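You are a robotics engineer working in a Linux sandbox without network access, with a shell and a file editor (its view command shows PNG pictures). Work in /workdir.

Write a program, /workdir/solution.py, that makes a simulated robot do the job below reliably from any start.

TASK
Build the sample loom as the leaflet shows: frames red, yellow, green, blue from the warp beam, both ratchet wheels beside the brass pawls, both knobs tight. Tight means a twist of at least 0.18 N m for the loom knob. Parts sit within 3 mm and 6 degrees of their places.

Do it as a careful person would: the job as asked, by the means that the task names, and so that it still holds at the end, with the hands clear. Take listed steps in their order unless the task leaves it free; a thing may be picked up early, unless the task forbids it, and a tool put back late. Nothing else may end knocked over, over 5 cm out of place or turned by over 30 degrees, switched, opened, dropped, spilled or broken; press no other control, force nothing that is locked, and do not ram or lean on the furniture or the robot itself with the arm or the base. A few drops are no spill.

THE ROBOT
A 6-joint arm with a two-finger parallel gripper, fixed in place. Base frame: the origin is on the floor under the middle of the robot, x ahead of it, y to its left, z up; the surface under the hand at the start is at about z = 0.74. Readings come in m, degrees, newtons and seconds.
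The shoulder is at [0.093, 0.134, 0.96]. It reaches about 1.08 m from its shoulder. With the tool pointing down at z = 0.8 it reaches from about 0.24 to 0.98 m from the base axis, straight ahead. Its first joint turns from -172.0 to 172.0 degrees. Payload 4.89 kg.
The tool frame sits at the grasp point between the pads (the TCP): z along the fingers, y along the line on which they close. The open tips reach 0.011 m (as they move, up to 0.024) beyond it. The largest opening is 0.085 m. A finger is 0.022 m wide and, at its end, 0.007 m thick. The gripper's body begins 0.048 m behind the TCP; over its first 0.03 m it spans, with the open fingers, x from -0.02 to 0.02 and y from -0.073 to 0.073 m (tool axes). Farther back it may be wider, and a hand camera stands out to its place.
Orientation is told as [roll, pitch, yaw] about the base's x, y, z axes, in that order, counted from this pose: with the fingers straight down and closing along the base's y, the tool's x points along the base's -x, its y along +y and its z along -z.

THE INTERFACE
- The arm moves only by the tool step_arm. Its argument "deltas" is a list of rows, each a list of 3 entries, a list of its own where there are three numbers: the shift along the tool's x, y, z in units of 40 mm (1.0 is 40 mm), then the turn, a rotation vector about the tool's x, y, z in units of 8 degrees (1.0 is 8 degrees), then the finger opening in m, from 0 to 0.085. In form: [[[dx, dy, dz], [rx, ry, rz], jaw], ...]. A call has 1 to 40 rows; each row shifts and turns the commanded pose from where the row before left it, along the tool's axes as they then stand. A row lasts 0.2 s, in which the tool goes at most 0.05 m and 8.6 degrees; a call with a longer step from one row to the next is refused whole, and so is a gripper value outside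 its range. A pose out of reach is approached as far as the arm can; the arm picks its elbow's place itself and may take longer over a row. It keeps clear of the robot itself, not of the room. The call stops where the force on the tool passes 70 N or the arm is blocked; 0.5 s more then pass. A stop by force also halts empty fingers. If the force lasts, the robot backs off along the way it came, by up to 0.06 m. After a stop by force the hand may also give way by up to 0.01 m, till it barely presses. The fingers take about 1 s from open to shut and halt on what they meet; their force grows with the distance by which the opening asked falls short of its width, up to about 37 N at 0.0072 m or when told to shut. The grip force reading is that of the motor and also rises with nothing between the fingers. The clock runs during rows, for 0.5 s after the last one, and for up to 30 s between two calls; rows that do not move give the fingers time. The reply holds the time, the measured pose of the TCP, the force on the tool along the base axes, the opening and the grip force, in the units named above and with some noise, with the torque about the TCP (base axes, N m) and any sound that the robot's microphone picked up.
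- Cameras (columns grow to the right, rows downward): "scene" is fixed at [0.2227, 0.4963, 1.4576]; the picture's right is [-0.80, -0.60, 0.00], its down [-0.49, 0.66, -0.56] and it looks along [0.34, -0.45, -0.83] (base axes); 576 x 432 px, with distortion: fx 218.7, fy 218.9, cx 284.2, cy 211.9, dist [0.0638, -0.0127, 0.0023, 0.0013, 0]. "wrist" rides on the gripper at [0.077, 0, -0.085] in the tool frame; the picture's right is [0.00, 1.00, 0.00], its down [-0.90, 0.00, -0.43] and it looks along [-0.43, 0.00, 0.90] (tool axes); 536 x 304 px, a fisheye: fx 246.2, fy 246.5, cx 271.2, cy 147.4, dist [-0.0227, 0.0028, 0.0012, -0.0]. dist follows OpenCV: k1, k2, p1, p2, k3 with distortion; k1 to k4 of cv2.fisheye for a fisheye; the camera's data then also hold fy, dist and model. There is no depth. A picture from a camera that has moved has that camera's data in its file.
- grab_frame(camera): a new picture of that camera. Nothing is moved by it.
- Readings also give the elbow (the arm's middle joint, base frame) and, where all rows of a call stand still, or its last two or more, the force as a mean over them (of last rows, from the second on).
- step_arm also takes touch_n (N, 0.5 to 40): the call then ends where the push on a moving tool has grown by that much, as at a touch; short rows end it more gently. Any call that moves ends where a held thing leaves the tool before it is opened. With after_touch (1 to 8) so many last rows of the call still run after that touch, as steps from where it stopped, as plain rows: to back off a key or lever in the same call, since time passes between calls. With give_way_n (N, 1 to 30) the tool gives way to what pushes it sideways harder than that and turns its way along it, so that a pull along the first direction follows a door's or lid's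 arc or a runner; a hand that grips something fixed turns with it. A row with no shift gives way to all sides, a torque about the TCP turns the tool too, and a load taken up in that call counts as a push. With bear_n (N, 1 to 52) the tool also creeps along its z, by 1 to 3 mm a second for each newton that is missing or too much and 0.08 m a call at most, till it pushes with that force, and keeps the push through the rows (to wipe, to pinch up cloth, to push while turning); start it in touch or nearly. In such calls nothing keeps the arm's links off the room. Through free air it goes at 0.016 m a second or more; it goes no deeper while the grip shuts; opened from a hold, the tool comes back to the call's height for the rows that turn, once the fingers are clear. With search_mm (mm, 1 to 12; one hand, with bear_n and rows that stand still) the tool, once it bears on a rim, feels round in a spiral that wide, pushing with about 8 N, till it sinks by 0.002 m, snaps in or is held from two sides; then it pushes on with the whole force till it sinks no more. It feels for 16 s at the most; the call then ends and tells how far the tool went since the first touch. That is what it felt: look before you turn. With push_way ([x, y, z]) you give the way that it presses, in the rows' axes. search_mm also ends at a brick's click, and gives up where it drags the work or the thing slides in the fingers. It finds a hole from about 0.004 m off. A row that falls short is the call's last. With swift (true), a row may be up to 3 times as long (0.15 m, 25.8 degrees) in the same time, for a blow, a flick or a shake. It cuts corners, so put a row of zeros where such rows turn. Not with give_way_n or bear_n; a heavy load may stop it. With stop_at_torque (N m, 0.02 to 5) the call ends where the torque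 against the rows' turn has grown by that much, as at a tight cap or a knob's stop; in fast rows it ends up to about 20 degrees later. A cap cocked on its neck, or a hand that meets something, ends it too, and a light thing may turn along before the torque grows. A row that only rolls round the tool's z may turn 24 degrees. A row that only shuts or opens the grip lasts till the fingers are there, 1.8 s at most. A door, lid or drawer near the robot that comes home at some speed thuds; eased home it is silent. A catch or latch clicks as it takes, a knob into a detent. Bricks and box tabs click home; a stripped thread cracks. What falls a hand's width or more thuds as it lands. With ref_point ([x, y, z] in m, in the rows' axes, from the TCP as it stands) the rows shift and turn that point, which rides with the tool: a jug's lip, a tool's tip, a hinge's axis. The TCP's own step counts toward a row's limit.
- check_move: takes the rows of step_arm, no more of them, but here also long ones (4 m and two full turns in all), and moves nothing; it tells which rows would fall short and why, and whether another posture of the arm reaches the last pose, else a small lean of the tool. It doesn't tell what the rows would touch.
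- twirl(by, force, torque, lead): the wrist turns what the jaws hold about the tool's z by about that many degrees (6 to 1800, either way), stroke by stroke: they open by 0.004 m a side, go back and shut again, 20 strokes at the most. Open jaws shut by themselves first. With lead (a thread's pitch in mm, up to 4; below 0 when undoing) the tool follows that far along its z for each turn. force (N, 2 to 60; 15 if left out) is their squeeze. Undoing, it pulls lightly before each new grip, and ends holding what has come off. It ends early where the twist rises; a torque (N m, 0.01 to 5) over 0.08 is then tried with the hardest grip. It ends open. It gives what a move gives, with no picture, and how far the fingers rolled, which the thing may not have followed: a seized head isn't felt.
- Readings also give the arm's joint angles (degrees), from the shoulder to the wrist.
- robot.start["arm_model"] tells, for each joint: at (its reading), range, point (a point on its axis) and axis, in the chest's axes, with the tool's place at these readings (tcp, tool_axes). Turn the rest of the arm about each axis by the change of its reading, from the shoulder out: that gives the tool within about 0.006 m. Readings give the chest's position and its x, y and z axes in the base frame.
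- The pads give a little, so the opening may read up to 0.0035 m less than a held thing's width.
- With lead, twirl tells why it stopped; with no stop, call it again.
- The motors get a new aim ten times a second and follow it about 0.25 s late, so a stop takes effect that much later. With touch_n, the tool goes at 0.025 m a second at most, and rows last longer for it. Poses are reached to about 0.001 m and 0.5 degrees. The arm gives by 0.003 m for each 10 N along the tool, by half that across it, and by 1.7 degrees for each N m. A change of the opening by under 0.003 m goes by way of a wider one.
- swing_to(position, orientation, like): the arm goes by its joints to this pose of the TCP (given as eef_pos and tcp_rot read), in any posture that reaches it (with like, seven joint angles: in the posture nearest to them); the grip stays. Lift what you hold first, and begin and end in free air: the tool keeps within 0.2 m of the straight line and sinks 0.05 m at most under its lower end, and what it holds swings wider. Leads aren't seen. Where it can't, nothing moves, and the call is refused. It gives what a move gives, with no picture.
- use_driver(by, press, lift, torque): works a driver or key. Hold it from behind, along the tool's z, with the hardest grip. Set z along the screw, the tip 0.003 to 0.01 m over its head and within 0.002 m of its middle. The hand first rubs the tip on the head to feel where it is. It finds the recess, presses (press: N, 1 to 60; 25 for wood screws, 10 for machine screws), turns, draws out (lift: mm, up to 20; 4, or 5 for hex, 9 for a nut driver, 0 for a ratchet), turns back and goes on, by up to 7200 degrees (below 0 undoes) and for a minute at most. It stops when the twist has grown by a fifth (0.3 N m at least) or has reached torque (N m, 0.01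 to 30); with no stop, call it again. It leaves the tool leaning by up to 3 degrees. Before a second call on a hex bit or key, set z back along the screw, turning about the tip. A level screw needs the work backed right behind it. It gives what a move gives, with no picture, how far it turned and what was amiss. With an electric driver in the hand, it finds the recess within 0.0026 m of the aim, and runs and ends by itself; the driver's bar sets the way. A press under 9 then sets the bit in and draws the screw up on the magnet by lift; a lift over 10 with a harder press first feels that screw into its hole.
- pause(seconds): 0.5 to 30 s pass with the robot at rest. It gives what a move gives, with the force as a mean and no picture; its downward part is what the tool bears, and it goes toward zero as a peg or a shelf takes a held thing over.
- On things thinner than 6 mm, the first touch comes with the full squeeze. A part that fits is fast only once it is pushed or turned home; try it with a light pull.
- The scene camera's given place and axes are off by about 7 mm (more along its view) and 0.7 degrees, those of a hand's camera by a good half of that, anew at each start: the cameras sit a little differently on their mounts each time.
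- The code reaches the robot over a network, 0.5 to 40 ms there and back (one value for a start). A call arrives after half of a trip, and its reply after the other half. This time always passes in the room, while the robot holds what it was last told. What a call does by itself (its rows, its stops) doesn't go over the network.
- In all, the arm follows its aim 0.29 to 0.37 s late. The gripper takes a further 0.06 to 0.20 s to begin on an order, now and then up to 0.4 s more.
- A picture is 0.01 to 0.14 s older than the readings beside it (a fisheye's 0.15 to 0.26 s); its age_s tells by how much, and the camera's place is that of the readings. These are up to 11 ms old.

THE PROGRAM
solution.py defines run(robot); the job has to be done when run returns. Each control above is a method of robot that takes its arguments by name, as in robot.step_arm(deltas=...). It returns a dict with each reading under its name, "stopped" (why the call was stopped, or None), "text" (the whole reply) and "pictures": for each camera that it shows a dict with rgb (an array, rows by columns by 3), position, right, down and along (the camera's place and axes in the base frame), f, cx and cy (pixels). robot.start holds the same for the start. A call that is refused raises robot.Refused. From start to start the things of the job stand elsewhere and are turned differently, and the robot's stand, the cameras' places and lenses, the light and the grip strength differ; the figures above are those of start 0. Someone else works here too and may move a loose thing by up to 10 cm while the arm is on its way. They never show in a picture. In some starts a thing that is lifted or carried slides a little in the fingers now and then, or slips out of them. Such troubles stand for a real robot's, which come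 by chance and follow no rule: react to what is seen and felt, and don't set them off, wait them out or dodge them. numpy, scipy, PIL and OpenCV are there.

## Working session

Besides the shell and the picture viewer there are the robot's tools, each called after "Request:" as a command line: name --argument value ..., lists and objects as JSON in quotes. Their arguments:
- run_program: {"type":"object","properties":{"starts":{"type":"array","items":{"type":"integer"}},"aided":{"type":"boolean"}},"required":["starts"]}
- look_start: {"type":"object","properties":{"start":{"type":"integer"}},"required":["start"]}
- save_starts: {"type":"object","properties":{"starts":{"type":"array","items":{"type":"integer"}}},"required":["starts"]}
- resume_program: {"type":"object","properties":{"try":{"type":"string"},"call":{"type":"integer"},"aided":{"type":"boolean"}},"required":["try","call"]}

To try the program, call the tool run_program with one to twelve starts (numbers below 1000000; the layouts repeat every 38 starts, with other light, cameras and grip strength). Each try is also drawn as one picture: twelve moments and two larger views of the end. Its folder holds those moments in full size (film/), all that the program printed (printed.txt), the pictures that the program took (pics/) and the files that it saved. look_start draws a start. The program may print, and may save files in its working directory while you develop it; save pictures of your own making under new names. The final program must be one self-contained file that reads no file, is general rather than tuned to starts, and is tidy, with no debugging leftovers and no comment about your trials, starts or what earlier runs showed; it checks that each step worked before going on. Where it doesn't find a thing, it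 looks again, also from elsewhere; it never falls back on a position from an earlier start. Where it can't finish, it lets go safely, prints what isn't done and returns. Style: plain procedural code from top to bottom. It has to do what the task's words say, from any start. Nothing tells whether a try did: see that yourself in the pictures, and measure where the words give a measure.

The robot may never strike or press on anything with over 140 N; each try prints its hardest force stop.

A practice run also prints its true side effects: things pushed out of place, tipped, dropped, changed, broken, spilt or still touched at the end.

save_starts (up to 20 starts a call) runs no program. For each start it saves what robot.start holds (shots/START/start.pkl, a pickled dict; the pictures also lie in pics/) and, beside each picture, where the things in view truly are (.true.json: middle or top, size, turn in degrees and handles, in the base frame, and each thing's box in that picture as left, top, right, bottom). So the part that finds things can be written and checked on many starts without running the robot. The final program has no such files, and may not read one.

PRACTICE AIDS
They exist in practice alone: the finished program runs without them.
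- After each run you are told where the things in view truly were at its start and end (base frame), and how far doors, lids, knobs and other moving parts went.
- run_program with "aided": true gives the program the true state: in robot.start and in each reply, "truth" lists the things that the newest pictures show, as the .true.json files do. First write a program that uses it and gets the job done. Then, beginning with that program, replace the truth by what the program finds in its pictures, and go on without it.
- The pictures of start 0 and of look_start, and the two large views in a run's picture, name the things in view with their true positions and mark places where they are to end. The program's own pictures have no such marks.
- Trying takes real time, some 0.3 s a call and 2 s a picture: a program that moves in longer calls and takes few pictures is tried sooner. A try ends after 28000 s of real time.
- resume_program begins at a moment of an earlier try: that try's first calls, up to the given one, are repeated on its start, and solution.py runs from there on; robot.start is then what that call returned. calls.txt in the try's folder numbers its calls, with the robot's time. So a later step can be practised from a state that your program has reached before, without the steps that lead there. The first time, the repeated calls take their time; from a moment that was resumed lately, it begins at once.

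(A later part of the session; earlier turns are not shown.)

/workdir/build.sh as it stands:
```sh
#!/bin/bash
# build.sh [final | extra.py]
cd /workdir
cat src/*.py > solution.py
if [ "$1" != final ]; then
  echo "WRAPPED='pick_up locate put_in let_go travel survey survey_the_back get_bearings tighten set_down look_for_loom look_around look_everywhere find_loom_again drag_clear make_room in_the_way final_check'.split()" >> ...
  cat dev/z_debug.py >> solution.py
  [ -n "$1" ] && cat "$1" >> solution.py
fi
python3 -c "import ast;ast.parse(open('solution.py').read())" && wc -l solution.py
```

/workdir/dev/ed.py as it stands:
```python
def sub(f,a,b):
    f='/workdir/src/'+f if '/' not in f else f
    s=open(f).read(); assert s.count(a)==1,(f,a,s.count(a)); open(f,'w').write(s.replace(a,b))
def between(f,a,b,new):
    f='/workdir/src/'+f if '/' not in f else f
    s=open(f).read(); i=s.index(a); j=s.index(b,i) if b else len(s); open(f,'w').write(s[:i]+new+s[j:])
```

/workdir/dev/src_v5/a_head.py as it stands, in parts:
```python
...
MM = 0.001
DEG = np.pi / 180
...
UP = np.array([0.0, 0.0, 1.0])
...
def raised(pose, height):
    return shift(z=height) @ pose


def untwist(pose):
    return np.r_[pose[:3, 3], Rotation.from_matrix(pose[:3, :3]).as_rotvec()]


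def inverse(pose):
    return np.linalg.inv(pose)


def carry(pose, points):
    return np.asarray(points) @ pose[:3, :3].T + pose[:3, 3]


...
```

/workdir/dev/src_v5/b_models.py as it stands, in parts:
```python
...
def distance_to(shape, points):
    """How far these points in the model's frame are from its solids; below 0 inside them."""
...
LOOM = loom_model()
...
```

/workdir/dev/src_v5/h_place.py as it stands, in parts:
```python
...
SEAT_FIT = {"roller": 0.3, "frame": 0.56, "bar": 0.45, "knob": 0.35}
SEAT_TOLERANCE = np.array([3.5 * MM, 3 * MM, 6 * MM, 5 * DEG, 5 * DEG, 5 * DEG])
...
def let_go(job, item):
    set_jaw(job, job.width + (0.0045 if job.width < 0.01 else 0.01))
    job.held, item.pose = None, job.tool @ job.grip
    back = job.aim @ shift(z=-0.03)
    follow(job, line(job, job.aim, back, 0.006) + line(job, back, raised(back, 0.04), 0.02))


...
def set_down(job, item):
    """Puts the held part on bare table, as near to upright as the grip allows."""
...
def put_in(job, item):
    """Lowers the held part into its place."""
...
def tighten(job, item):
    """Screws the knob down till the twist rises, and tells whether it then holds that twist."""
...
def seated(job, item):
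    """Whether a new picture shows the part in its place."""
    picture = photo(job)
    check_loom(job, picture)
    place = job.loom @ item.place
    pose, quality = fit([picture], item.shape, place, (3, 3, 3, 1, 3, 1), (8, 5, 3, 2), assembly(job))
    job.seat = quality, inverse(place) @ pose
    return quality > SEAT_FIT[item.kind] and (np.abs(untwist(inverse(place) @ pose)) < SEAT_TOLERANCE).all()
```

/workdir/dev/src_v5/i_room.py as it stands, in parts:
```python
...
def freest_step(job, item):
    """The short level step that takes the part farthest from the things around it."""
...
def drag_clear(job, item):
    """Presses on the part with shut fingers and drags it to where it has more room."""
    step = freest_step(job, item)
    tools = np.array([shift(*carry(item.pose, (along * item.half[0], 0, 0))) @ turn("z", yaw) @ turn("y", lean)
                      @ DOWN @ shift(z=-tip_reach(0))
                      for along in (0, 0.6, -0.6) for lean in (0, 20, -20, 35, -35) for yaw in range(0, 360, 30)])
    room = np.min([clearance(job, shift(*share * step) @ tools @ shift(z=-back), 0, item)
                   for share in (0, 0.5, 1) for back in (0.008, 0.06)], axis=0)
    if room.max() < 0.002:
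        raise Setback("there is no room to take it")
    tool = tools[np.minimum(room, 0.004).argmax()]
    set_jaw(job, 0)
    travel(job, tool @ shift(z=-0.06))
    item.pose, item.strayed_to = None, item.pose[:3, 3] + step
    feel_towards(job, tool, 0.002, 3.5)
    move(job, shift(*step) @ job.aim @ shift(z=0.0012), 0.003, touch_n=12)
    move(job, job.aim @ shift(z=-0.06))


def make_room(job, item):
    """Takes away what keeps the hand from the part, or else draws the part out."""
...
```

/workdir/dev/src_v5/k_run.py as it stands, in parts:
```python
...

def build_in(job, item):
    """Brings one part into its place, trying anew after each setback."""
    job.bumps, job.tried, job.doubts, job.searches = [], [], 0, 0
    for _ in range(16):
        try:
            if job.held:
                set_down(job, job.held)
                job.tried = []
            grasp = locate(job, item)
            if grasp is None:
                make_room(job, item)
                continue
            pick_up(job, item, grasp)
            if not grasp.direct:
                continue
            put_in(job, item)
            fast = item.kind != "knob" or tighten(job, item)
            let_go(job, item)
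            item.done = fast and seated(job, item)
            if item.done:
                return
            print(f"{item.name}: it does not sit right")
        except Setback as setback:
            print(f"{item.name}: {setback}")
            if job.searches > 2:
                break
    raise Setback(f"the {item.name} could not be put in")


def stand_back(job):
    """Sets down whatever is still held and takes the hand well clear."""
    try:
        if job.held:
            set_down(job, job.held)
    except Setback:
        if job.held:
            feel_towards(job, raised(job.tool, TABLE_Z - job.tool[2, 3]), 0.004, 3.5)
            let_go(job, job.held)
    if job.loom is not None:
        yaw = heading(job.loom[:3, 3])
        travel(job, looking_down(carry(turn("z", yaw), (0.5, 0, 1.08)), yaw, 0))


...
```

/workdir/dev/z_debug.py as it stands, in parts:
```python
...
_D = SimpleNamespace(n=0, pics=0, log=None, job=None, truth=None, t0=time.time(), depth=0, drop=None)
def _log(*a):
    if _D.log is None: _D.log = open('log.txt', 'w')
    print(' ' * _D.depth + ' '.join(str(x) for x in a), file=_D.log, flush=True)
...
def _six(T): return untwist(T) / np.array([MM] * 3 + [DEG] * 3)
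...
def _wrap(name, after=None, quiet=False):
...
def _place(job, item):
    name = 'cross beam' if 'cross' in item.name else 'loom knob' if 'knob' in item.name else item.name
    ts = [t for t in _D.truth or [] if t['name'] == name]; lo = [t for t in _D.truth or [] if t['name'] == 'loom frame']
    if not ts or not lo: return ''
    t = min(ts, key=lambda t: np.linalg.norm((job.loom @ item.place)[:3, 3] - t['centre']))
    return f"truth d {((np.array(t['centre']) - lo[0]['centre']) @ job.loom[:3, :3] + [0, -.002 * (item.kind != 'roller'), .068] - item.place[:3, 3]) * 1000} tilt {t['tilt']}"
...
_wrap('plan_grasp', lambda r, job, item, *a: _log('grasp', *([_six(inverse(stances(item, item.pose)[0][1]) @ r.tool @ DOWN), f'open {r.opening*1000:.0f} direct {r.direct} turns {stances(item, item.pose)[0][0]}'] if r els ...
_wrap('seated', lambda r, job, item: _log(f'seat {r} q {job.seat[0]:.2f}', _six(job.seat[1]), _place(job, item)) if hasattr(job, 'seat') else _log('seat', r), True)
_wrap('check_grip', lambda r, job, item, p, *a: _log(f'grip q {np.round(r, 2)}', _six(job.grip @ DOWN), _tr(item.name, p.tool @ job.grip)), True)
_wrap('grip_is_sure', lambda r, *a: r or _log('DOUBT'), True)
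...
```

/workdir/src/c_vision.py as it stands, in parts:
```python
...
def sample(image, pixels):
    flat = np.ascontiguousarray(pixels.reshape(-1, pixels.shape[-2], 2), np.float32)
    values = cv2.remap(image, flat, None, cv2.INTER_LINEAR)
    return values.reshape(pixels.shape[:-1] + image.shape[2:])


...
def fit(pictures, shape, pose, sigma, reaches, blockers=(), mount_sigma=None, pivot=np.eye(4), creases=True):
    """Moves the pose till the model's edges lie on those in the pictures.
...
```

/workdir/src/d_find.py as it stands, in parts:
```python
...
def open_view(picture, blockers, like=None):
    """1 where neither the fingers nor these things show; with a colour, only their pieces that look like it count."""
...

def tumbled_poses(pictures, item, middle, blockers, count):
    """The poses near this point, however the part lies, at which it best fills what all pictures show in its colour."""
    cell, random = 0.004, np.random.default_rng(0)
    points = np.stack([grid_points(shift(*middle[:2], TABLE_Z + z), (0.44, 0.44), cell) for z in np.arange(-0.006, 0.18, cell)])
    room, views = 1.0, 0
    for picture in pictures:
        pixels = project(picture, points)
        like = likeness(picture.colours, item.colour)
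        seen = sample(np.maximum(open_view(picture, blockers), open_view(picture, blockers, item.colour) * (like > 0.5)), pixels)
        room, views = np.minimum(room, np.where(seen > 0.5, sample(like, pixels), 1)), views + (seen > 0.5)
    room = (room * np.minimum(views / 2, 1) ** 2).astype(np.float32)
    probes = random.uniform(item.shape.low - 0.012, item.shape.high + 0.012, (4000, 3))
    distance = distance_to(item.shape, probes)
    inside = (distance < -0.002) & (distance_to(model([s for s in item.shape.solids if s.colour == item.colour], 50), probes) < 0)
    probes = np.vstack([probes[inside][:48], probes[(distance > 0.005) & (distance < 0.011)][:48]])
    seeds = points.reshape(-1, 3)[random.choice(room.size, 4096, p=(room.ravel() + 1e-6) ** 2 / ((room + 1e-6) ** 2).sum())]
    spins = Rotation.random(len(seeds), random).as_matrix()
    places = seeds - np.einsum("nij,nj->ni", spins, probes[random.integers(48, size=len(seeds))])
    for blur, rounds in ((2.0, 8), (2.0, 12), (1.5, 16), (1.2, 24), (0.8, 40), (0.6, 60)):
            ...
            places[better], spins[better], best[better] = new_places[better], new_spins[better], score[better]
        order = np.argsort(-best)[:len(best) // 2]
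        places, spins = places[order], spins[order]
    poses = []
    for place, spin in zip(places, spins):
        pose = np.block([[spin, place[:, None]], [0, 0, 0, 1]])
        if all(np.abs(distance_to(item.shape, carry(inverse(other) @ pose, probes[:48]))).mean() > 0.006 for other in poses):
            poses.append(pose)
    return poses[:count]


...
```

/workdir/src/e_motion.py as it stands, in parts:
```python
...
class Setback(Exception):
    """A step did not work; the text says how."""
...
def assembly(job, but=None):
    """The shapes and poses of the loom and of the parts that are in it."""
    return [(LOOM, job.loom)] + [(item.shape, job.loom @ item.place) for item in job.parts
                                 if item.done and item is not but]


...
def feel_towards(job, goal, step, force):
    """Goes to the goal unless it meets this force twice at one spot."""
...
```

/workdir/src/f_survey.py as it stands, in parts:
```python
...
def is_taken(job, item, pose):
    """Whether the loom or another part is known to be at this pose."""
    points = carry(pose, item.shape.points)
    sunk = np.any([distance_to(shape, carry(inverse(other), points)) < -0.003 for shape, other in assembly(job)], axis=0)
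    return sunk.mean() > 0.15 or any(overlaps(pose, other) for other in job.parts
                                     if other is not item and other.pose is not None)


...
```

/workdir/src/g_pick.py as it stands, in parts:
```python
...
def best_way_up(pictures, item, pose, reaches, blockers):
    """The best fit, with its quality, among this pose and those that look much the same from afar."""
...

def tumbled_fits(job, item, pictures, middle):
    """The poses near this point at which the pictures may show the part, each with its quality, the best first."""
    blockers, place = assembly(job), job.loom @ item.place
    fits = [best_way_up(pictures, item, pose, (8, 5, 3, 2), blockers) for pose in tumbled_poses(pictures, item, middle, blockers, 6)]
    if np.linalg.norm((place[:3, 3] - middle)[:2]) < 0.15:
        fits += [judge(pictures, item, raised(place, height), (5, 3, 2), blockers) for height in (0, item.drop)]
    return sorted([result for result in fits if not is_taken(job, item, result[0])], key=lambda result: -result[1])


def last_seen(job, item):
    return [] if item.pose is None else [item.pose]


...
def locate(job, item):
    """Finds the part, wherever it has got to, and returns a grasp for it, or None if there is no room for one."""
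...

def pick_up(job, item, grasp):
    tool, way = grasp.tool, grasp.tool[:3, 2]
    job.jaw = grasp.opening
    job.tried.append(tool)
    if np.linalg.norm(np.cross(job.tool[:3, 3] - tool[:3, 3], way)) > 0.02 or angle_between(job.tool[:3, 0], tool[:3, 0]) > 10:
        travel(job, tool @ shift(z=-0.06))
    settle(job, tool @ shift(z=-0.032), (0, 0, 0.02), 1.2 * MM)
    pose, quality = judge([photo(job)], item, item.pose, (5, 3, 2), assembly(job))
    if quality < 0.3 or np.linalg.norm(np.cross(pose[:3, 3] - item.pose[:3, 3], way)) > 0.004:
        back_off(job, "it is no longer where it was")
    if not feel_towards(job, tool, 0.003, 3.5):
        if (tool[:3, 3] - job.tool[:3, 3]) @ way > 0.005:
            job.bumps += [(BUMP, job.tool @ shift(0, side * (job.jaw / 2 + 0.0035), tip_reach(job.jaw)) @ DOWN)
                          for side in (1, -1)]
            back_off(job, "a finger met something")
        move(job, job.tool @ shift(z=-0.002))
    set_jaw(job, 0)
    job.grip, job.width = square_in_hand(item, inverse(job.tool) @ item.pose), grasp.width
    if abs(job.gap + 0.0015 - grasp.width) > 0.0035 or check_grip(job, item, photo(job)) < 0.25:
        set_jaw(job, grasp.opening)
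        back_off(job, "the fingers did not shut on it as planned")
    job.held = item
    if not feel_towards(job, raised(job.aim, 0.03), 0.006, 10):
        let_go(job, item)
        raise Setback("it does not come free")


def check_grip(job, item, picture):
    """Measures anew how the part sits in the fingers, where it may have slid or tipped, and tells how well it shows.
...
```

```bash
cd /workdir; cat > /tmp/e3.py <<'E'
exec(open('/workdir/dev/ed.py').read())
sub('d_find.py','''def tumbled_poses(pictures, item, middle, blockers, count):
    """The poses near this point, however the part lies, at which it best fills what all pictures show in its colour."""
''','''def tumbled_poses(pictures, item, middle, blockers, in_front):
    """The poses near this point, however the part lies, at which it best fills what all pictures show in its colour.

    With in_front it may also lie in front of those blockers that differ from it in colour.
    """
''')
sub('d_find.py','''        seen = sample(np.maximum(open_view(picture, blockers), open_view(picture, blockers, item.colour) * (like > 0.5)), pixels)
        room, views = np.minimum(room, np.where(seen > 0.5, sample(like, pixels), 1)), views + (seen > 0.5)
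''','''        shown = open_view(picture, blockers, item.colour) * (like > 0.5) * in_front
        seen = sample(np.maximum(open_view(picture, blockers), shown), pixels) > (0.5 if in_front else 0.99)
        room, views = np.minimum(room, np.where(seen, sample(like, pixels), 1)), views + seen
''')
sub('d_find.py','    return poses[:count]\n','    return poses[:5]\n')
between('g_pick.py','def tumbled_fits(','def last_seen(','''def tumbled_fits(job, item, pictures, middle):
    """The poses near this point at which the pictures may show the part, each with its quality, the best first."""
    blockers, place = assembly(job), job.loom @ item.place
    poses = tumbled_poses(pictures, item, middle, blockers, False)
    if distance_to(LOOM, carry(inverse(job.loom), [middle]))[0] < 0.12:
        poses += tumbled_poses(pictures, item, middle, blockers, True) + [place, raised(place, item.drop)]
    fits = [best_way_up(pictures, item, pose, (8, 5, 3, 2), blockers) for pose in poses]
    return sorted([result for result in fits if not is_taken(job, item, result[0])], key=lambda result: -result[1])


''')
sub('g_pick.py','def pick_up(job, item, grasp):\n','def take_hold(job, item, grasp):\n')
sub('g_pick.py','''    job.held = item
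    if not feel_towards(job, raised(job.aim, 0.03), 0.006, 10):
''','''    job.held = item


def pick_up(job, item, grasp):
    take_hold(job, item, grasp)
    if not feel_towards(job, raised(job.aim, 0.03), 0.006, 10):
''')
sub('h_place.py','''    job.seat = quality, inverse(place) @ pose
    return quality > SEAT_FIT[item.kind] and (np.abs(untwist(inverse(place) @ pose)) < SEAT_TOLERANCE).all()
''','''    return quality > SEAT_FIT[item.kind] and (np.abs(untwist(inverse(place) @ pose)) < SEAT_TOLERANCE).all()


def is_home(job, item):
    """Whether the part was last seen in its place; a knob may be anywhere on its stud."""
    error = inverse(job.loom @ item.place) @ item.pose
    offset = error[:3, 3] - UP * np.clip(error[2, 3], 0, item.drop * (item.kind == "knob"))
    cosine = {"roller": error[0, 0], "knob": error[2, 2]}.get(item.kind, np.abs(np.diag(error)).min())
    return np.linalg.norm(offset) < 2.3 * MM and cosine > np.cos(5 * DEG)
''')
sub('i_room.py','''    step = freest_step(job, item)
''','''    step, job.bumps = freest_step(job, item), []
''')
between('k_run.py','def build_in(','def stand_back(','''def advance(job, item):
    """Finds the part and does what it needs next; tells whether it is then in its place."""
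    if job.held:
        set_down(job, job.held)
        job.tried = []
    grasp = locate(job, item)
    home = is_home(job, item)
    if home and item.kind != "knob":
        return True
    if grasp is None:
        make_room(job, item)
        return False
    if home:
        take_hold(job, item, grasp)
        feel_towards(job, raised(job.aim, -0.008), 0.0012, 5)
    else:
        pick_up(job, item, grasp)
        if not grasp.direct:
            return False
        put_in(job, item)
    fast = item.kind != "knob" or tighten(job, item)
    let_go(job, item)
    if not (fast and (home or seated(job, item))):
        raise Setback("it does not sit right")
    return True


def build_in(job, item):
    """Brings one part into its place, trying anew after each setback."""
    job.bumps, job.tried, job.doubts, job.searches = [], [], 0, 0
    latest = job.reading["time"] + 1000
    for _ in range(14):
        try:
            item.done = advance(job, item)
        except Setback as setback:
            print(f"{item.name}: {setback}")
        if item.done:
            return
        if job.searches > 2 or job.reading["time"] > latest:
            break
    raise Setback(f"the {item.name} could not be put in")


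''')
sub('/workdir/dev/z_debug.py',"""_wrap('seated', lambda r, job, item: _log(f'seat {r} q {job.seat[0]:.2f}', _six(job.seat[1]), _place(job, item)) if hasattr(job, 'seat') else _log('seat', r), True)
""","""_wrap('fit', lambda r, *a, **k: setattr(_D, 'fit', r), True)
_wrap('seated', lambda r, job, item: _log(f'seat {r} q {_D.fit[1]:.2f}', _six(inverse(job.loom @ item.place) @ _D.fit[0]), _place(job, item)), True)
_wrap('is_home', lambda r, job, item: r and _log('HOME', _six(inverse(job.loom @ item.place) @ item.pose), _place(job, item)), True)
""")
E
python3 /tmp/e3.py; export OMP_NUM_THREADS=1; (timeout 560 python3 dev/t_tumble2.py '022_start[1-2]*' > /tmp/old.txt 2>&1 &) ; timeout 560 python3 dev/t_tumble2.py '022_start[6-9]' > /tmp/new.txt 2>&1; sleep 5; cat /tmp/old.txt /tmp/new.txt
```

```text
start1 warp bea 43 [ -34. -256.   33.] 0 fit [2. 2. 2.] q [0.79 0.79 0.79] 9s 
start1 take-up  82 [ -51. -325.   33.] 29 fit [  3. 199. 229.] q [0.86 0.4  0.34] 7s 
start1 yellow h 155 [-26.  -0.  72.] 0 fit [258. 288. 340.] q [0.2  0.1  0.08] 8s BAD
start1 green he 346 [-6. -0. 72.] 0 fit [194. 223. 256.] q [0.02 0.01 0.01] 7s BAD
start1 reed rai 498 [-232. -204.    8.] 0 fit [ 2. 23. 69.] q [0.84 0.51 0.2 ] 9s 
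start1 castle b 660 [-117. -534.    6.] 0 fit [2. 2. 2.] q [0.82 0.82 0.82] 11s 
start10 yellow h 115 [-199.   51.   23.] 120 fit [ 2.  2. 15.] q [0.74 0.73 0.4 ] 7s 
start10 green he 376 [-249.   -4.   53.] 7 fit [ 1. 16. 22.] q [0.67 0.33 0.23] 7s 
start10 reed 548 [-334.  -21.   45.] 7 fit [  1. 159. 170.] q [0.49 0.17 0.17] 6s 
start10 reed rai 707 [ 63.  -0. 106.] 0 fit [240. 160. 284.] q [0.27 0.23 0.2 ] 7s BAD
start10 back cro 1400 [-167.  -54.    9.] 180 fit [2. 3.] q [0.77 0.61] 9s 
start16 warp bea 46 [-100.   -3.   45.] 0 fit [212. 214. 217.] q [0.16 0.16 0.1 ] 7s BAD
start16 take-up  196 [-51. 136.  21.] 139 fit [2.] q [0.8] 4s 
start16 red hedd 240 [-41.  -6. 130.] 38 fit [ 57. 109. 104.] q [0.08 0.06 0.05] 6s BAD
start16 yellow h 387 [239. -37.   4.] 90 fit [0. 0. 0.] q [0.79 0.79 0.79] 7s 
start16 reed rai 1176 [ 62.   0. 106.] 0 fit [242. 264. 260.] q [0.47 0.31 0.18] 7s BAD
start16 back cro 1363 [ 205. -245.   35.] 80 fit [3.] q [0.38] 6s 
start16 castle b 1557 [-172.  466.    6.] 0 fit [ 2.  2. 20.] q [0.8 0.8 0.4] 7s 
start2 take-up  72 [ 18. 484.  24.] 164 fit [  3. 160. 222.] q [0.78 0.26 0.12] 7s 
start2 blue hed 203 [16.  1. 72.] 0 fit [339. 156. 288.] q [0.06 0.05 0.03] 6s BAD
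start2 reed rai 472 [-71. 439.  17.] 0 fit [  1.  40. 250.] q [0.46 0.33 0.28] 7s 
start2 second k 626 [  5. 321.  23.] 90 fit [  5. 259.] q [0.73 0.43] 21s 
15 22
start6 warp bea 44 [190. 145.  33.] 126 fit [2. 2. 2.] q [0.75 0.75 0.75] 8s 
start6 yellow h 137 [-242.  -97.   29.] 90 fit [43. 25.] q [0.31 0.3 ] 7s BAD
start6 reed rai 301 [230. 162.  19.] 90 fit [ 1. 35. 39.] q [0.78 0.56 0.53] 9s 
start6 second k 473 [339.  38.  23.] 90 fit [  2. 254. 250.] q [0.81 0.33 0.29] 54s 
start7 warp bea 45 [-107.  -32.   62.] 36 fit [203. 203. 201.] q [0.13 0.12 0.11] 7s BAD
start7 take-up  189 [-524. -268. -725.] 160 fit [878. 865. 878.] q [0.27 0.11 0.08] 7s BAD
start7 red hedd 303 [138. 194.  53.] 0 fit [ 1.  1. 18.] q [0.7  0.69 0.35] 6s 
start7 green he 425 [ 52. 169.  28.] 115 fit [2. 2. 2.] q [0.68 0.68 0.68] 5s 
start7 blue hed 533 [108. 172.  37.] 90 fit [1. 1. 1.] q [0.7 0.7 0.7] 6s 
start7 reed 615 [63.  1. 64.] 0 fit [165. 268. 136.] q [0.23 0.19 0.17] 5s BAD
start7 back cro 1012 [ -2. 311.  18.] 0 fit [14.  3.] q [0.63 0.47] 9s BAD
start7 first kn 1304 [-74.  19.  27.] 0 fit [292. 234. 327.] q [0.38 0.36 0.28] 43s BAD
start7 second k 1514 [-74.  19.  27.] 0 fit [] q [] 20s BAD
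start8 warp bea 44 [ 58.  -6. 108.] 40 fit [225. 242. 220.] q [0.11 0.1  0.09] 6s BAD
start8 take-up  216 [178. -14.  15.] 67 fit [  2. 233.] q [0.77 0.08] 4s 
start8 green he 563 [ -3.   3. 137.] 7 fit [114.  72. 126.] q [0.05 0.04 0.04] 6s BAD
start8 reed rai 2991 [103.   3.  62.] 137 fit [206. 363. 356.] q [0.35 0.15 0.13] 6s BAD
start8 back cro 3191 [-332.  -12.   17.] 0 fit [ 60. 259. 254.] q [0.51 0.22 0.21] 8s BAD
start8 front cr 3265 [119.   8.  74.] 77 fit [162. 340. 351.] q [0.29 0.12 0.11] 7s BAD
start8 castle b 3387 [158. -38.  69.] 42 fit [ 19.  15. 272.] q [0.41 0.34 0.12] 6s BAD
start8 second k 3471 [ 336. -228.   18.] 0 fit [217. 207. 177.] q [0.43 0.41 0.35] 38s BAD
7 21
```

```bash
cd /workdir; python3 - <<'E'
exec(open('/workdir/dev/ed.py').read())
sub('g_pick.py','    if distance_to(LOOM, carry(inverse(job.loom), [middle]))[0] < 0.12:\n','    if np.linalg.norm((middle - job.loom[:3, 3])[:2]) < 0.28:\n')
E
export OMP_NUM_THREADS=1; (timeout 570 python3 dev/t_tumble2.py '022_start[1-2]*' > /tmp/old.txt 2>&1 &) ; timeout 570 python3 dev/t_tumble2.py '022_start[6-9]' > /tmp/new.txt 2>&1; sleep 5; cat /tmp/old.txt /tmp/new.txt | cut -c1-100 | grep -v 'fit \[ *[0-3]\..*q \[0\.[5-9].*s $'
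```

```text
start10 reed 548 [-334.  -21.   45.] 7 fit [  1. 159. 170.] q [0.49 0.17 0.17] 7s 
start2 blue hed 203 [16.  1. 72.] 0 fit [ 1. 31. 69.] q [0.4  0.24 0.13] 13s 
start2 reed rai 472 [-71. 439.  17.] 0 fit [  1.  40. 250.] q [0.46 0.33 0.28] 7s 
start2 second k 626 [  5. 321.  23.] 90 fit [  6.   5. 258.] q [0.73 0.73 0.46] 59s BAD
21 22
start6 yellow h 137 [-242.  -97.   29.] 90 fit [26. 43. 25.] q [0.35 0.31 0.3 ] 16s BAD
start7 take-up  189 [-524. -268. -725.] 160 fit [878. 865. 878.] q [0.27 0.11 0.08] 7s BAD
start7 reed 615 [63.  1. 64.] 0 fit [5. 2. 2.] q [0.62 0.57 0.57] 14s 
start7 back cro 1012 [ -2. 311.  18.] 0 fit [14.  3.] q [0.63 0.47] 10s BAD
start7 second k 1514 [-74.  19.  27.] 0 fit [177. 160. 160.] q [0.16 0.16 0.11] 62s BAD
start8 green he 563 [ -3.   3. 137.] 7 fit [10. 69. 93.] q [0.29 0.29 0.19] 13s BAD
start8 reed rai 2991 [103.   3.  62.] 137 fit [205. 203. 206.] q [0.36 0.36 0.35] 14s BAD
start8 back cro 3191 [-332.  -12.   17.] 0 fit [ 60. 259. 254.] q [0.51 0.22 0.21] 8s BAD
start8 front cr 3265 [119.   8.  74.] 77 fit [162. 353.  23.] q [0.29 0.21 0.2 ] 16s BAD
start8 castle b 3387 [158. -38.  69.] 42 fit [20.  3. 19.] q [0.51 0.41 0.41] 17s BAD
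start8 second k 3471 [ 336. -228.   18.] 0 fit [217. 207. 177.] q [0.43 0.41 0.35] 40s BAD
11 21
```

```bash
cd /workdir; ./build.sh
```

```text
1738 solution.py
```

Request:
run_program --starts '[49,54,39,41,57,55,48,43,47,11]' --aided true

```text
start 49: the program ran to its end; ended at 1663 s after 502 calls; force stops 0; side effects: loom knob on the floor; picture: runs/023_start49/film.png
truly, at the start (base frame, m): loom frame middle [0.462, -0.469, 0.808], turned 28.0 degrees; red heddle frame middle [0.715, -0.335, 0.793], turned -133.0 degrees; yellow heddle frame middle [0.806, -0.238, 0.793], turned -133.0 degrees; green heddle frame middle [0.685, -0.367, 0.793], turned -133.0 degrees; blue heddle frame middle [0.775, -0.27, 0.793], turned -133.0 degrees; reed middle [0.745, -0.303, 0.785], turned -133.0 degrees; warp beam middle [0.351, -0.682, 0.773], turned -132.0 degrees; take-up roller middle [0.201, -0.919, 0.754], turned 42.0 degrees; cross beam middle [0.658, -0.221, 0.758], turned -43.0 degrees; cross beam middle [0.614, -0.18, 0.758], turned -43.0 degrees; reed rail middle [0.317, -0.882, 0.757], turned -153.0 degrees; castle board middle [0.081, -0.752, 0.754], turned 55.0 degrees; loom knob middle [0.187, -0.578, 0.758], turned -31.0 degrees; loom knob middle [0.186, -0.697, 0.758], turned -38.0 degrees; beam board middle [0.254, -0.726, 0.76], turned -132.0 degrees
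truly, at the end (base frame, m): loom frame middle [0.462, -0.469, 0.808], turned 28.0 degrees; red heddle frame middle [0.421, -0.488, 0.812], turned -152.0 degrees; yellow heddle frame middle [0.439, -0.478, 0.812], turned -152.0 degrees; blue heddle frame middle [0.475, -0.461, 0.812], turned -152.0 degrees; reed middle [0.516, -0.436, 0.804], turned -152.0 degrees; warp beam middle [0.374, -0.517, 0.785], turned 28.0 degrees; take-up roller middle [0.553, -0.42, 0.785], turned 28.0 degrees; cross beam middle [0.338, -0.533, 0.831], turned -152.0 degrees; cross beam middle [0.584, -0.401, 0.831], turned 28.0 degrees; reed rail middle [0.517, -0.437, 0.846], turned 29.0 degrees; castle board middle [0.448, -0.474, 0.864], turned -152.0 degrees; loom knob middle [0.412, -0.409, 0.879], turned 135.0 degrees
reed rail: it slipped out of the fingers
reed rail: it slipped out of the fingers
second knob: it slipped out of the fingers
second knob: it is not to be found
second knob: it is not to be found
second knob: it is not to be found
Stopped: the second knob could not be put in.
Not done: second knob.

start 54: the program ran to its end; ended at 52 s after 18 calls; force stops 0; side effects: none; picture: runs/023_start54/film.png
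truly, at the start (base frame, m): loom frame middle [0.439, -0.642, 0.808], turned 116.0 degrees; red heddle frame middle [0.672, -0.445, 0.793], turned -138.0 degrees; yellow heddle frame middle [0.771, -0.357, 0.793], turned -138.0 degrees; green heddle frame middle [0.639, -0.474, 0.793], turned -138.0 degrees; blue heddle frame middle [0.738, -0.387, 0.793], turned -138.0 degrees; reed middle [0.705, -0.416, 0.785], turned -138.0 degrees; warp beam middle [0.299, -0.777, 0.773], turned -132.0 degrees; take-up roller middle [0.107, -0.979, 0.768], turned -39.0 degrees; cross beam middle [0.625, -0.326, 0.758], turned -48.0 degrees; cross beam middle [0.585, -0.282, 0.758], turned -48.0 degrees; reed rail middle [0.215, -0.874, 0.757], turned -132.0 degrees; castle board middle [0.17, -0.982, 0.754], turned -160.0 degrees; loom knob middle [0.104, -0.722, 0.758], turned -94.0 degrees; loom knob middle [0.056, -0.77, 0.758], turned -72.0 degrees; beam board middle [0.201, -0.822, 0.76], turned -132.0 degrees
truly, at the end (base frame, m): loom frame middle [0.439, -0.642, 0.808], turned 116.0 degrees; red heddle frame middle [0.672, -0.445, 0.793], turned -138.0 degrees; yellow heddle frame middle [0.771, -0.357, 0.793], turned -138.0 degrees; green heddle frame middle [0.639, -0.474, 0.793], turned -138.0 degrees; blue heddle frame middle [0.738, -0.387, 0.793], turned -138.0 degrees; reed middle [0.705, -0.416, 0.785], turned -138.0 degrees; warp beam middle [0.299, -0.777, 0.773], turned -132.0 degrees; take-up roller middle [0.107, -0.979, 0.768], turned -39.0 degrees; cross beam middle [0.625, -0.326, 0.758], turned -48.0 degrees; cross beam middle [0.585, -0.282, 0.758], turned -48.0 degrees; reed rail middle [0.215, -0.874, 0.757], turned -132.0 degrees; castle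 board middle [0.17, -0.982, 0.754], turned -160.0 degrees; loom knob middle [0.104, -0.722, 0.758], turned -94.0 degrees; loom knob middle [0.056, -0.77, 0.758], turned -72.0 degrees
Looking round: the loom is not to be seen
Looking round: the loom is not to be seen
Looking round: the loom is not to be seen
Stopped: the loom and its parts could not be made out.
Not done: warp beam, take-up roller, red heddle frame, yellow heddle frame, green heddle frame, blue heddle frame, reed, reed rail, back cross beam, front cross beam, castle board, first knob, second knob.

start 39: the program ran to its end; ended at 994 s after 357 calls; force stops 0; side effects: none; picture: runs/023_start39/film.png
truly, at the start (base frame, m): loom frame middle [0.591, -0.416, 0.808], turned -32.0 degrees; red heddle frame middle [0.813, -0.294, 0.793], turned -135.0 degrees; yellow heddle frame middle [0.906, -0.2, 0.793], turned -135.0 degrees; green heddle frame middle [0.782, -0.325, 0.793], turned -135.0 degrees; blue heddle frame middle [0.875, -0.231, 0.793], turned -135.0 degrees; reed middle [0.844, -0.263, 0.785], turned -135.0 degrees; warp beam middle [0.429, -0.615, 0.773], turned -135.0 degrees; take-up roller middle [0.379, -0.665, 0.773], turned -135.0 degrees; cross beam middle [0.759, -0.178, 0.758], turned -45.0 degrees; cross beam middle [0.716, -0.136, 0.758], turned -45.0 degrees; reed rail middle [0.285, -0.463, 0.748], turned 129.0 degrees; castle board middle [0.209, -0.829, 0.746], turned 16.0 degrees; loom knob middle [0.301, -0.525, 0.758], turned -99.0 degrees; loom knob middle [0.156, -0.652, 0.758], turned -20.0 degrees; beam board middle [0.329, -0.654, 0.76], turned -135.0 degrees
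truly, at the end (base frame, m): loom frame middle [0.59, -0.416, 0.808], turned -32.0 degrees; red heddle frame middle [0.553, -0.391, 0.812], turned 148.0 degrees; yellow heddle frame middle [0.569, -0.402, 0.812], turned 149.0 degrees; green heddle frame middle [0.587, -0.411, 0.812], turned 148.0 degrees; reed middle [0.645, -0.447, 0.804], turned 148.0 degrees; warp beam middle [0.505, -0.365, 0.785], turned -32.0 degrees; cross beam middle [0.71, -0.488, 0.831], turned -31.0 degrees; cross beam middle [0.472, -0.341, 0.831], turned -31.0 degrees; reed rail middle [0.645, -0.447, 0.846], turned 149.0 degrees; castle board middle [0.578, -0.407, 0.864], turned -32.0 degrees; loom knob middle [0.54, -0.47, 0.879], turned 84.0 degrees; loom knob middle [0.617, -0.344, 0.879], turned -97.0 degrees
The loom is built.

start 41: the program ran to its end; ended at 1053 s after 373 calls; force stops 0; side effects: none; picture: runs/023_start41/film.png
truly, at the start (base frame, m): loom frame middle [0.548, -0.308, 0.808], turned -34.0 degrees; red heddle frame middle [0.8, -0.141, 0.793], turned -135.0 degrees; yellow heddle frame middle [0.893, -0.047, 0.793], turned -135.0 degrees; green heddle frame middle [0.769, -0.172, 0.793], turned -135.0 degrees; blue heddle frame middle [0.862, -0.078, 0.793], turned -135.0 degrees; reed middle [0.831, -0.11, 0.785], turned -135.0 degrees; warp beam middle [0.449, -0.475, 0.773], turned -138.0 degrees; take-up roller middle [0.202, -0.62, 0.758], turned 172.0 degrees; cross beam middle [0.746, -0.025, 0.758], turned -45.0 degrees; cross beam middle [0.66, 0.072, 0.749], turned -39.0 degrees; reed rail middle [0.355, -0.562, 0.757], turned -138.0 degrees; castle board middle [0.305, -0.607, 0.755], turned -138.0 degrees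; loom knob middle [0.267, -0.4, 0.758], turned 121.0 degrees; loom knob middle [0.117, -0.535, 0.749], turned 55.0 degrees; beam board middle [0.347, -0.508, 0.76], turned -138.0 degrees
truly, at the end (base frame, m): loom frame middle [0.548, -0.308, 0.808], turned -34.0 degrees; red heddle frame middle [0.511, -0.28, 0.812], turned 146.0 degrees; yellow heddle frame middle [0.528, -0.292, 0.812], turned 146.0 degrees; green heddle frame middle [0.544, -0.303, 0.812], turned 145.0 degrees; reed middle [0.601, -0.341, 0.804], turned 146.0 degrees; warp beam middle [0.466, -0.251, 0.785], turned -34.0 degrees; take-up roller middle [0.633, -0.366, 0.785], turned -35.0 degrees; cross beam middle [0.434, -0.227, 0.831], turned -34.0 degrees; cross beam middle [0.664, -0.385, 0.831], turned -35.0 degrees; reed rail middle [0.601, -0.342, 0.846], turned -34.0 degrees; castle board middle [0.537, -0.298, 0.864], turned -34.0 degrees; loom knob middle [0.495, -0.359, 0.879], turned -47.0 degrees; loom knob middle [0.578, -0.236, 0.879], turned 163.0 degrees; beam board middle [0.347, -0.508, 0.76], turned -138.0 degrees
first knob: it is no longer where it was
The loom is built.

start 57: the program ran to its end; ended at 1218 s after 251 calls; force stops 0; side effects: none; picture: runs/023_start57/film.png
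truly, at the start (base frame, m): loom frame middle [0.453, -0.457, 0.808], turned -161.0 degrees; red heddle frame middle [0.658, -0.282, 0.793], turned -135.0 degrees; yellow heddle frame middle [0.752, -0.189, 0.793], turned -135.0 degrees; green heddle frame middle [0.627, -0.313, 0.793], turned -135.0 degrees; blue heddle frame middle [0.721, -0.22, 0.793], turned -135.0 degrees; reed middle [0.689, -0.251, 0.785], turned -135.0 degrees; warp beam middle [0.285, -0.623, 0.773], turned -134.0 degrees; take-up roller middle [0.003, -0.918, 0.755], turned 35.0 degrees; cross beam middle [0.605, -0.166, 0.758], turned -45.0 degrees; cross beam middle [0.562, -0.124, 0.758], turned -45.0 degrees; reed rail middle [0.25, -0.766, 0.757], turned -140.0 degrees; castle board middle [0.164, -0.852, 0.753], turned 127.0 degrees; loom knob middle [0.086, -0.524, 0.749], turned 117.0 degrees; loom knob middle [0.1, -0.705, 0.758], turned 129.0 degrees; beam board middle [0.186, -0.664, 0.76], turned -134.0 degrees
truly, at the end (base frame, m): loom frame middle [0.453, -0.457, 0.808], turned -161.0 degrees; red heddle frame middle [0.658, -0.282, 0.793], turned -135.0 degrees; yellow heddle frame middle [0.752, -0.189, 0.793], turned -135.0 degrees; green heddle frame middle [0.627, -0.313, 0.793], turned -135.0 degrees; blue heddle frame middle [0.721, -0.22, 0.793], turned -135.0 degrees; reed middle [0.689, -0.251, 0.785], turned -135.0 degrees; warp beam middle [0.548, -0.426, 0.785], turned -161.0 degrees; take-up roller middle [0.003, -0.923, 0.754], turned 35.0 degrees; cross beam middle [0.605, -0.166, 0.758], turned -45.0 degrees; cross beam middle [0.562, -0.124, 0.758], turned -45.0 degrees; reed rail middle [0.25, -0.766, 0.757], turned -140.0 degrees; castle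 board middle [0.164, -0.852, 0.753], turned 127.0 degrees; loom knob middle [0.086, -0.524, 0.749], turned 117.0 degrees; loom knob middle [0.1, -0.705, 0.758], turned 129.0 degrees
Stopped: the take-up roller could not be put in.
Not done: take-up roller, red heddle frame, yellow heddle frame, green heddle frame, blue heddle frame, reed, reed rail, back cross beam, front cross beam, castle board, first knob, second knob.

start 55: the program ran to its end; ended at 1181 s after 499 calls; force stops 0; side effects: none; picture: runs/023_start55/film.png
truly, at the start (base frame, m): loom frame middle [0.546, -0.22, 0.808], turned 117.0 degrees; red heddle frame middle [0.754, -0.094, 0.793], turned -137.0 degrees; yellow heddle frame middle [0.85, -0.004, 0.793], turned -137.0 degrees; green heddle frame middle [0.722, -0.124, 0.793], turned -137.0 degrees; blue heddle frame middle [0.818, -0.034, 0.793], turned -137.0 degrees; reed middle [0.786, -0.064, 0.785], turned -137.0 degrees; warp beam middle [0.401, -0.355, 0.761], turned 41.0 degrees; take-up roller middle [0.343, -0.519, 0.773], turned -135.0 degrees; cross beam middle [0.704, 0.023, 0.758], turned -47.0 degrees; cross beam middle [0.663, 0.067, 0.758], turned -47.0 degrees; reed rail middle [0.303, -0.561, 0.757], turned -135.0 degrees; castle board middle [0.154, -0.623, 0.752], turned 94.0 degrees; loom knob middle [0.312, -0.244, 0.749], turned -112.0 degrees; loom knob middle [0.202, -0.435, 0.758], turned 3.0 degrees; beam board middle [0.293, -0.508, 0.76], turned -135.0 degrees
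truly, at the end (base frame, m): loom frame middle [0.546, -0.22, 0.808], turned 117.0 degrees; yellow heddle frame middle [0.556, -0.242, 0.812], turned 118.0 degrees; green heddle frame middle [0.547, -0.225, 0.812], turned 117.0 degrees; blue heddle frame middle [0.538, -0.207, 0.812], turned 117.0 degrees; reed middle [0.514, -0.165, 0.804], turned 117.0 degrees; warp beam middle [0.591, -0.308, 0.785], turned 117.0 degrees; take-up roller middle [0.497, -0.129, 0.785], turned 117.0 degrees; cross beam middle [0.608, -0.345, 0.831], turned -62.0 degrees; cross beam middle [0.479, -0.097, 0.831], turned -63.0 degrees; reed rail middle [0.514, -0.165, 0.846], turned -63.0 degrees; castle board middle [0.55, -0.234, 0.864], turned 118.0 degrees; loom knob middle [0.617, -0.2, 0.879], turned 55.0 degrees; loom knob middle [0.485, -0.268, 0.879], turned -60.0 degrees
The loom is built.

start 48: the program ran to its end; ended at 998 s after 356 calls; force stops 0; side effects: none; picture: runs/023_start48/film.png
truly, at the start (base frame, m): loom frame middle [0.554, -0.42, 0.808], turned -150.0 degrees; red heddle frame middle [0.787, -0.27, 0.793], turned -141.0 degrees; yellow heddle frame middle [0.889, -0.187, 0.793], turned -141.0 degrees; green heddle frame middle [0.753, -0.298, 0.793], turned -141.0 degrees; blue heddle frame middle [0.855, -0.215, 0.793], turned -141.0 degrees; reed middle [0.821, -0.243, 0.785], turned -141.0 degrees; warp beam middle [0.437, -0.628, 0.773], turned -137.0 degrees; take-up roller middle [0.619, -0.696, 0.755], turned 132.0 degrees; cross beam middle [0.722, -0.159, 0.758], turned 135.0 degrees; cross beam middle [0.707, -0.103, 0.758], turned -51.0 degrees; reed rail middle [0.29, -0.827, 0.756], turned -35.0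 degrees; castle board middle [0.232, -0.759, 0.754], turned 131.0 degrees; loom knob middle [0.227, -0.524, 0.749], turned 84.0 degrees; loom knob middle [0.202, -0.662, 0.758], turned -89.0 degrees
truly, at the end (base frame, m): loom frame middle [0.553, -0.42, 0.808], turned -150.0 degrees; red heddle frame middle [0.593, -0.398, 0.812], turned -150.0 degrees; blue heddle frame middle [0.541, -0.429, 0.812], turned -150.0 degrees; reed middle [0.499, -0.453, 0.804], turned -150.0 degrees; warp beam middle [0.64, -0.37, 0.785], turned -150.0 degrees; take-up roller middle [0.464, -0.472, 0.785], turned 30.0 degrees; cross beam middle [0.674, -0.351, 0.831], turned 30.0 degrees; cross beam middle [0.433, -0.492, 0.831], turned -150.0 degrees; reed rail middle [0.499, -0.453, 0.846], turned 30.0 degrees; castle board middle [0.566, -0.414, 0.864], turned -150.0 degrees; loom knob middle [0.53, -0.35, 0.879], turned -131.0 degrees; loom knob middle [0.605, -0.478, 0.879], turned 94.0 degrees
The loom is built.

start 43: the program ran to its end; ended at 1868 s after 418 calls; force stops 1, the hardest at 70 N; side effects: none; picture: runs/023_start43/film.png
truly, at the start (base frame, m): loom frame middle [0.535, -0.399, 0.808], turned 15.0 degrees; red heddle frame middle [0.764, -0.247, 0.793], turned -135.0 degrees; yellow heddle frame middle [0.858, -0.153, 0.793], turned -135.0 degrees; green heddle frame middle [0.733, -0.278, 0.793], turned -135.0 degrees; blue heddle frame middle [0.827, -0.185, 0.793], turned -135.0 degrees; reed middle [0.795, -0.216, 0.785], turned -135.0 degrees; warp beam middle [0.387, -0.579, 0.773], turned -134.0 degrees; take-up roller middle [0.228, -0.771, 0.769], turned -145.0 degrees; cross beam middle [0.711, -0.131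, 0.758], turned -45.0 degrees; cross beam middle [0.641, -0.07, 0.758], turned 103.0 degrees; reed rail middle [0.3, -0.673, 0.757], turned -134.0 degrees; castle board middle [0.178, -0.771, 0.752], turned 150.0 degrees; loom knob middle [0.272, -0.513, 0.758], turned -143.0 degrees; loom knob middle [0.085, -0.602, 0.752], turned 160.0 degrees; shaft board middle [0.746, -0.166, 0.756], turned -135.0 degrees
truly, at the end (base frame, m): loom frame middle [0.535, -0.398, 0.808], turned 15.0 degrees; red heddle frame middle [0.491, -0.408, 0.812], turned -166.0 degrees; yellow heddle frame middle [0.51, -0.403, 0.812], turned -165.0 degrees; reed middle [0.595, -0.38, 0.804], turned -165.0 degrees; warp beam middle [0.438, -0.424, 0.785], turned 15.0 degrees; take-up roller middle [0.634, -0.372, 0.785], turned 15.0 degrees; cross beam middle [0.399, -0.432, 0.831], turned 15.0 degrees; cross beam middle [0.669, -0.361, 0.831], turned 14.0 degrees; reed rail middle [0.594, -0.38, 0.846], turned -165.0 degrees; castle board middle [0.52, -0.399, 0.864], turned -166.0 degrees; loom knob middle [0.502, -0.328, 0.879], turned -72.0 degrees; loom knob middle [0.085, -0.602, 0.752], turned 160.0 degrees
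first knob: it does not sit right
first knob: it does not sit right
first knob: it does not sit right
first knob: it does not sit right
Stopped: the first knob could not be put in.
Not done: first knob, second knob.

start 47: the program ran to its end; ended at 1207 s after 423 calls; force stops 0; side effects: none; picture: runs/023_start47/film.png
truly, at the start (base frame, m): loom frame middle [0.504, -0.361, 0.808], turned 117.0 degrees; red heddle frame middle [0.747, -0.174, 0.793], turned -130.0 degrees; yellow heddle frame middle [0.832, -0.073, 0.793], turned -130.0 degrees; green heddle frame middle [0.718, -0.208, 0.793], turned -130.0 degrees; blue heddle frame middle [0.804, -0.107, 0.793], turned -130.0 degrees; reed middle [0.775, -0.141, 0.785], turned -130.0 degrees; warp beam middle [0.393, -0.509, 0.773], turned -135.0 degrees; take-up roller middle [0.297, -0.574, 0.763], turned 71.0 degrees; cross beam middle [0.684, -0.063, 0.758], turned -40.0 degrees; cross beam middle [0.624, -0.049, 0.758], turned -52.0 degrees; reed rail middle [0.098, -0.67, 0.748], turned -130.0 degrees; castle board middle [0.228, -0.661, 0.755], turned 48.0 degrees; loom knob middle [0.219, -0.427, 0.758], turned 109.0 degrees; loom knob middle [0.12, -0.534, 0.758], turned 135.0 degrees; beam board middle [0.293, -0.548, 0.76], turned -135.0 degrees
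truly, at the end (base frame, m): loom frame middle [0.503, -0.361, 0.808], turned 117.0 degrees; yellow heddle frame middle [0.513, -0.385, 0.812], turned 117.0 degrees; green heddle frame middle [0.504, -0.366, 0.812], turned 117.0 degrees; blue heddle frame middle [0.495, -0.349, 0.812], turned 117.0 degrees; reed middle [0.474, -0.306, 0.804], turned 117.0 degrees; warp beam middle [0.549, -0.449, 0.785], turned 32.0 degrees; take-up roller middle [0.456, -0.269, 0.785], turned 117.0 degrees; cross beam middle [0.565, -0.486, 0.831], turned -63.0 degrees; cross beam middle [0.439, -0.237, 0.831], turned -63.0 degrees; reed rail middle [0.473, -0.306, 0.846], turned -63.0 degrees; castle board middle [0.508, -0.375, 0.864], turned 117.0 degrees; loom knob middle [0.574, -0.342, 0.879], turned -74.0 degrees; loom knob middle [0.442, -0.409, 0.879], turned 73.0 degrees; beam board middle [0.293, -0.548, 0.76], turned -135.0 degrees
warp beam: it slipped out of the fingers
warp beam: it slipped out of the fingers
back cross beam: it slipped out of the fingers
front cross beam: it slipped out of the fingers
The loom is built.

start 11: the program ran to its end; ended at 1013 s after 354 calls; force stops 0; side effects: none; picture: runs/023_start11/film.png
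truly, at the start (base frame, m): loom frame middle [0.462, -0.469, 0.808], turned 28.0 degrees; red heddle frame middle [0.715, -0.335, 0.793], turned -133.0 degrees; yellow heddle frame middle [0.806, -0.238, 0.793], turned -133.0 degrees; green heddle frame middle [0.685, -0.367, 0.793], turned -133.0 degrees; blue heddle frame middle [0.775, -0.27, 0.793], turned -133.0 degrees; reed middle [0.745, -0.303, 0.785], turned -133.0 degrees; warp beam middle [0.351, -0.682, 0.773], turned -132.0 degrees; take-up roller middle [0.201, -0.919, 0.754], turned 42.0 degrees; cross beam middle [0.658, -0.221, 0.758], turned -43.0 degrees; cross beam middle [0.614, -0.18, 0.758], turned -43.0 degrees; reed rail middle [0.317, -0.882, 0.757], turned -153.0 degrees; castle board middle [0.081, -0.752, 0.754], turned 55.0 degrees; loom knob middle [0.187, -0.578, 0.758], turned -31.0 degrees; loom knob middle [0.186, -0.697, 0.758], turned -38.0 degrees; shaft board middle [0.694, -0.255, 0.756], turned -133.0 degrees
truly, at the end (base frame, m): loom frame middle [0.462, -0.469, 0.808], turned 28.0 degrees; red heddle frame middle [0.421, -0.488, 0.812], turned -152.0 degrees; yellow heddle frame middle [0.438, -0.479, 0.812], turned -151.0 degrees; green heddle frame middle [0.456, -0.469, 0.812], turned -151.0 degrees; blue heddle frame middle [0.473, -0.46, 0.812], turned -151.0 degrees; reed middle [0.515, -0.437, 0.804], turned -151.0 degrees; warp beam middle [0.373, -0.517, 0.785], turned 29.0 degrees; take-up roller middle [0.552, -0.42, 0.785], turned 29.0 degrees; cross beam middle [0.338, -0.534, 0.831], turned -151.0 degrees; cross beam middle [0.583, -0.4, 0.831], turned 28.0 degrees; reed rail middle [0.516, -0.438, 0.846], turned -151.0 degrees; castle board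 middle [0.447, -0.474, 0.864], turned 28.0 degrees; loom knob middle [0.483, -0.539, 0.879], turned 111.0 degrees; loom knob middle [0.412, -0.409, 0.879], turned 142.0 degrees
The loom is built.
```

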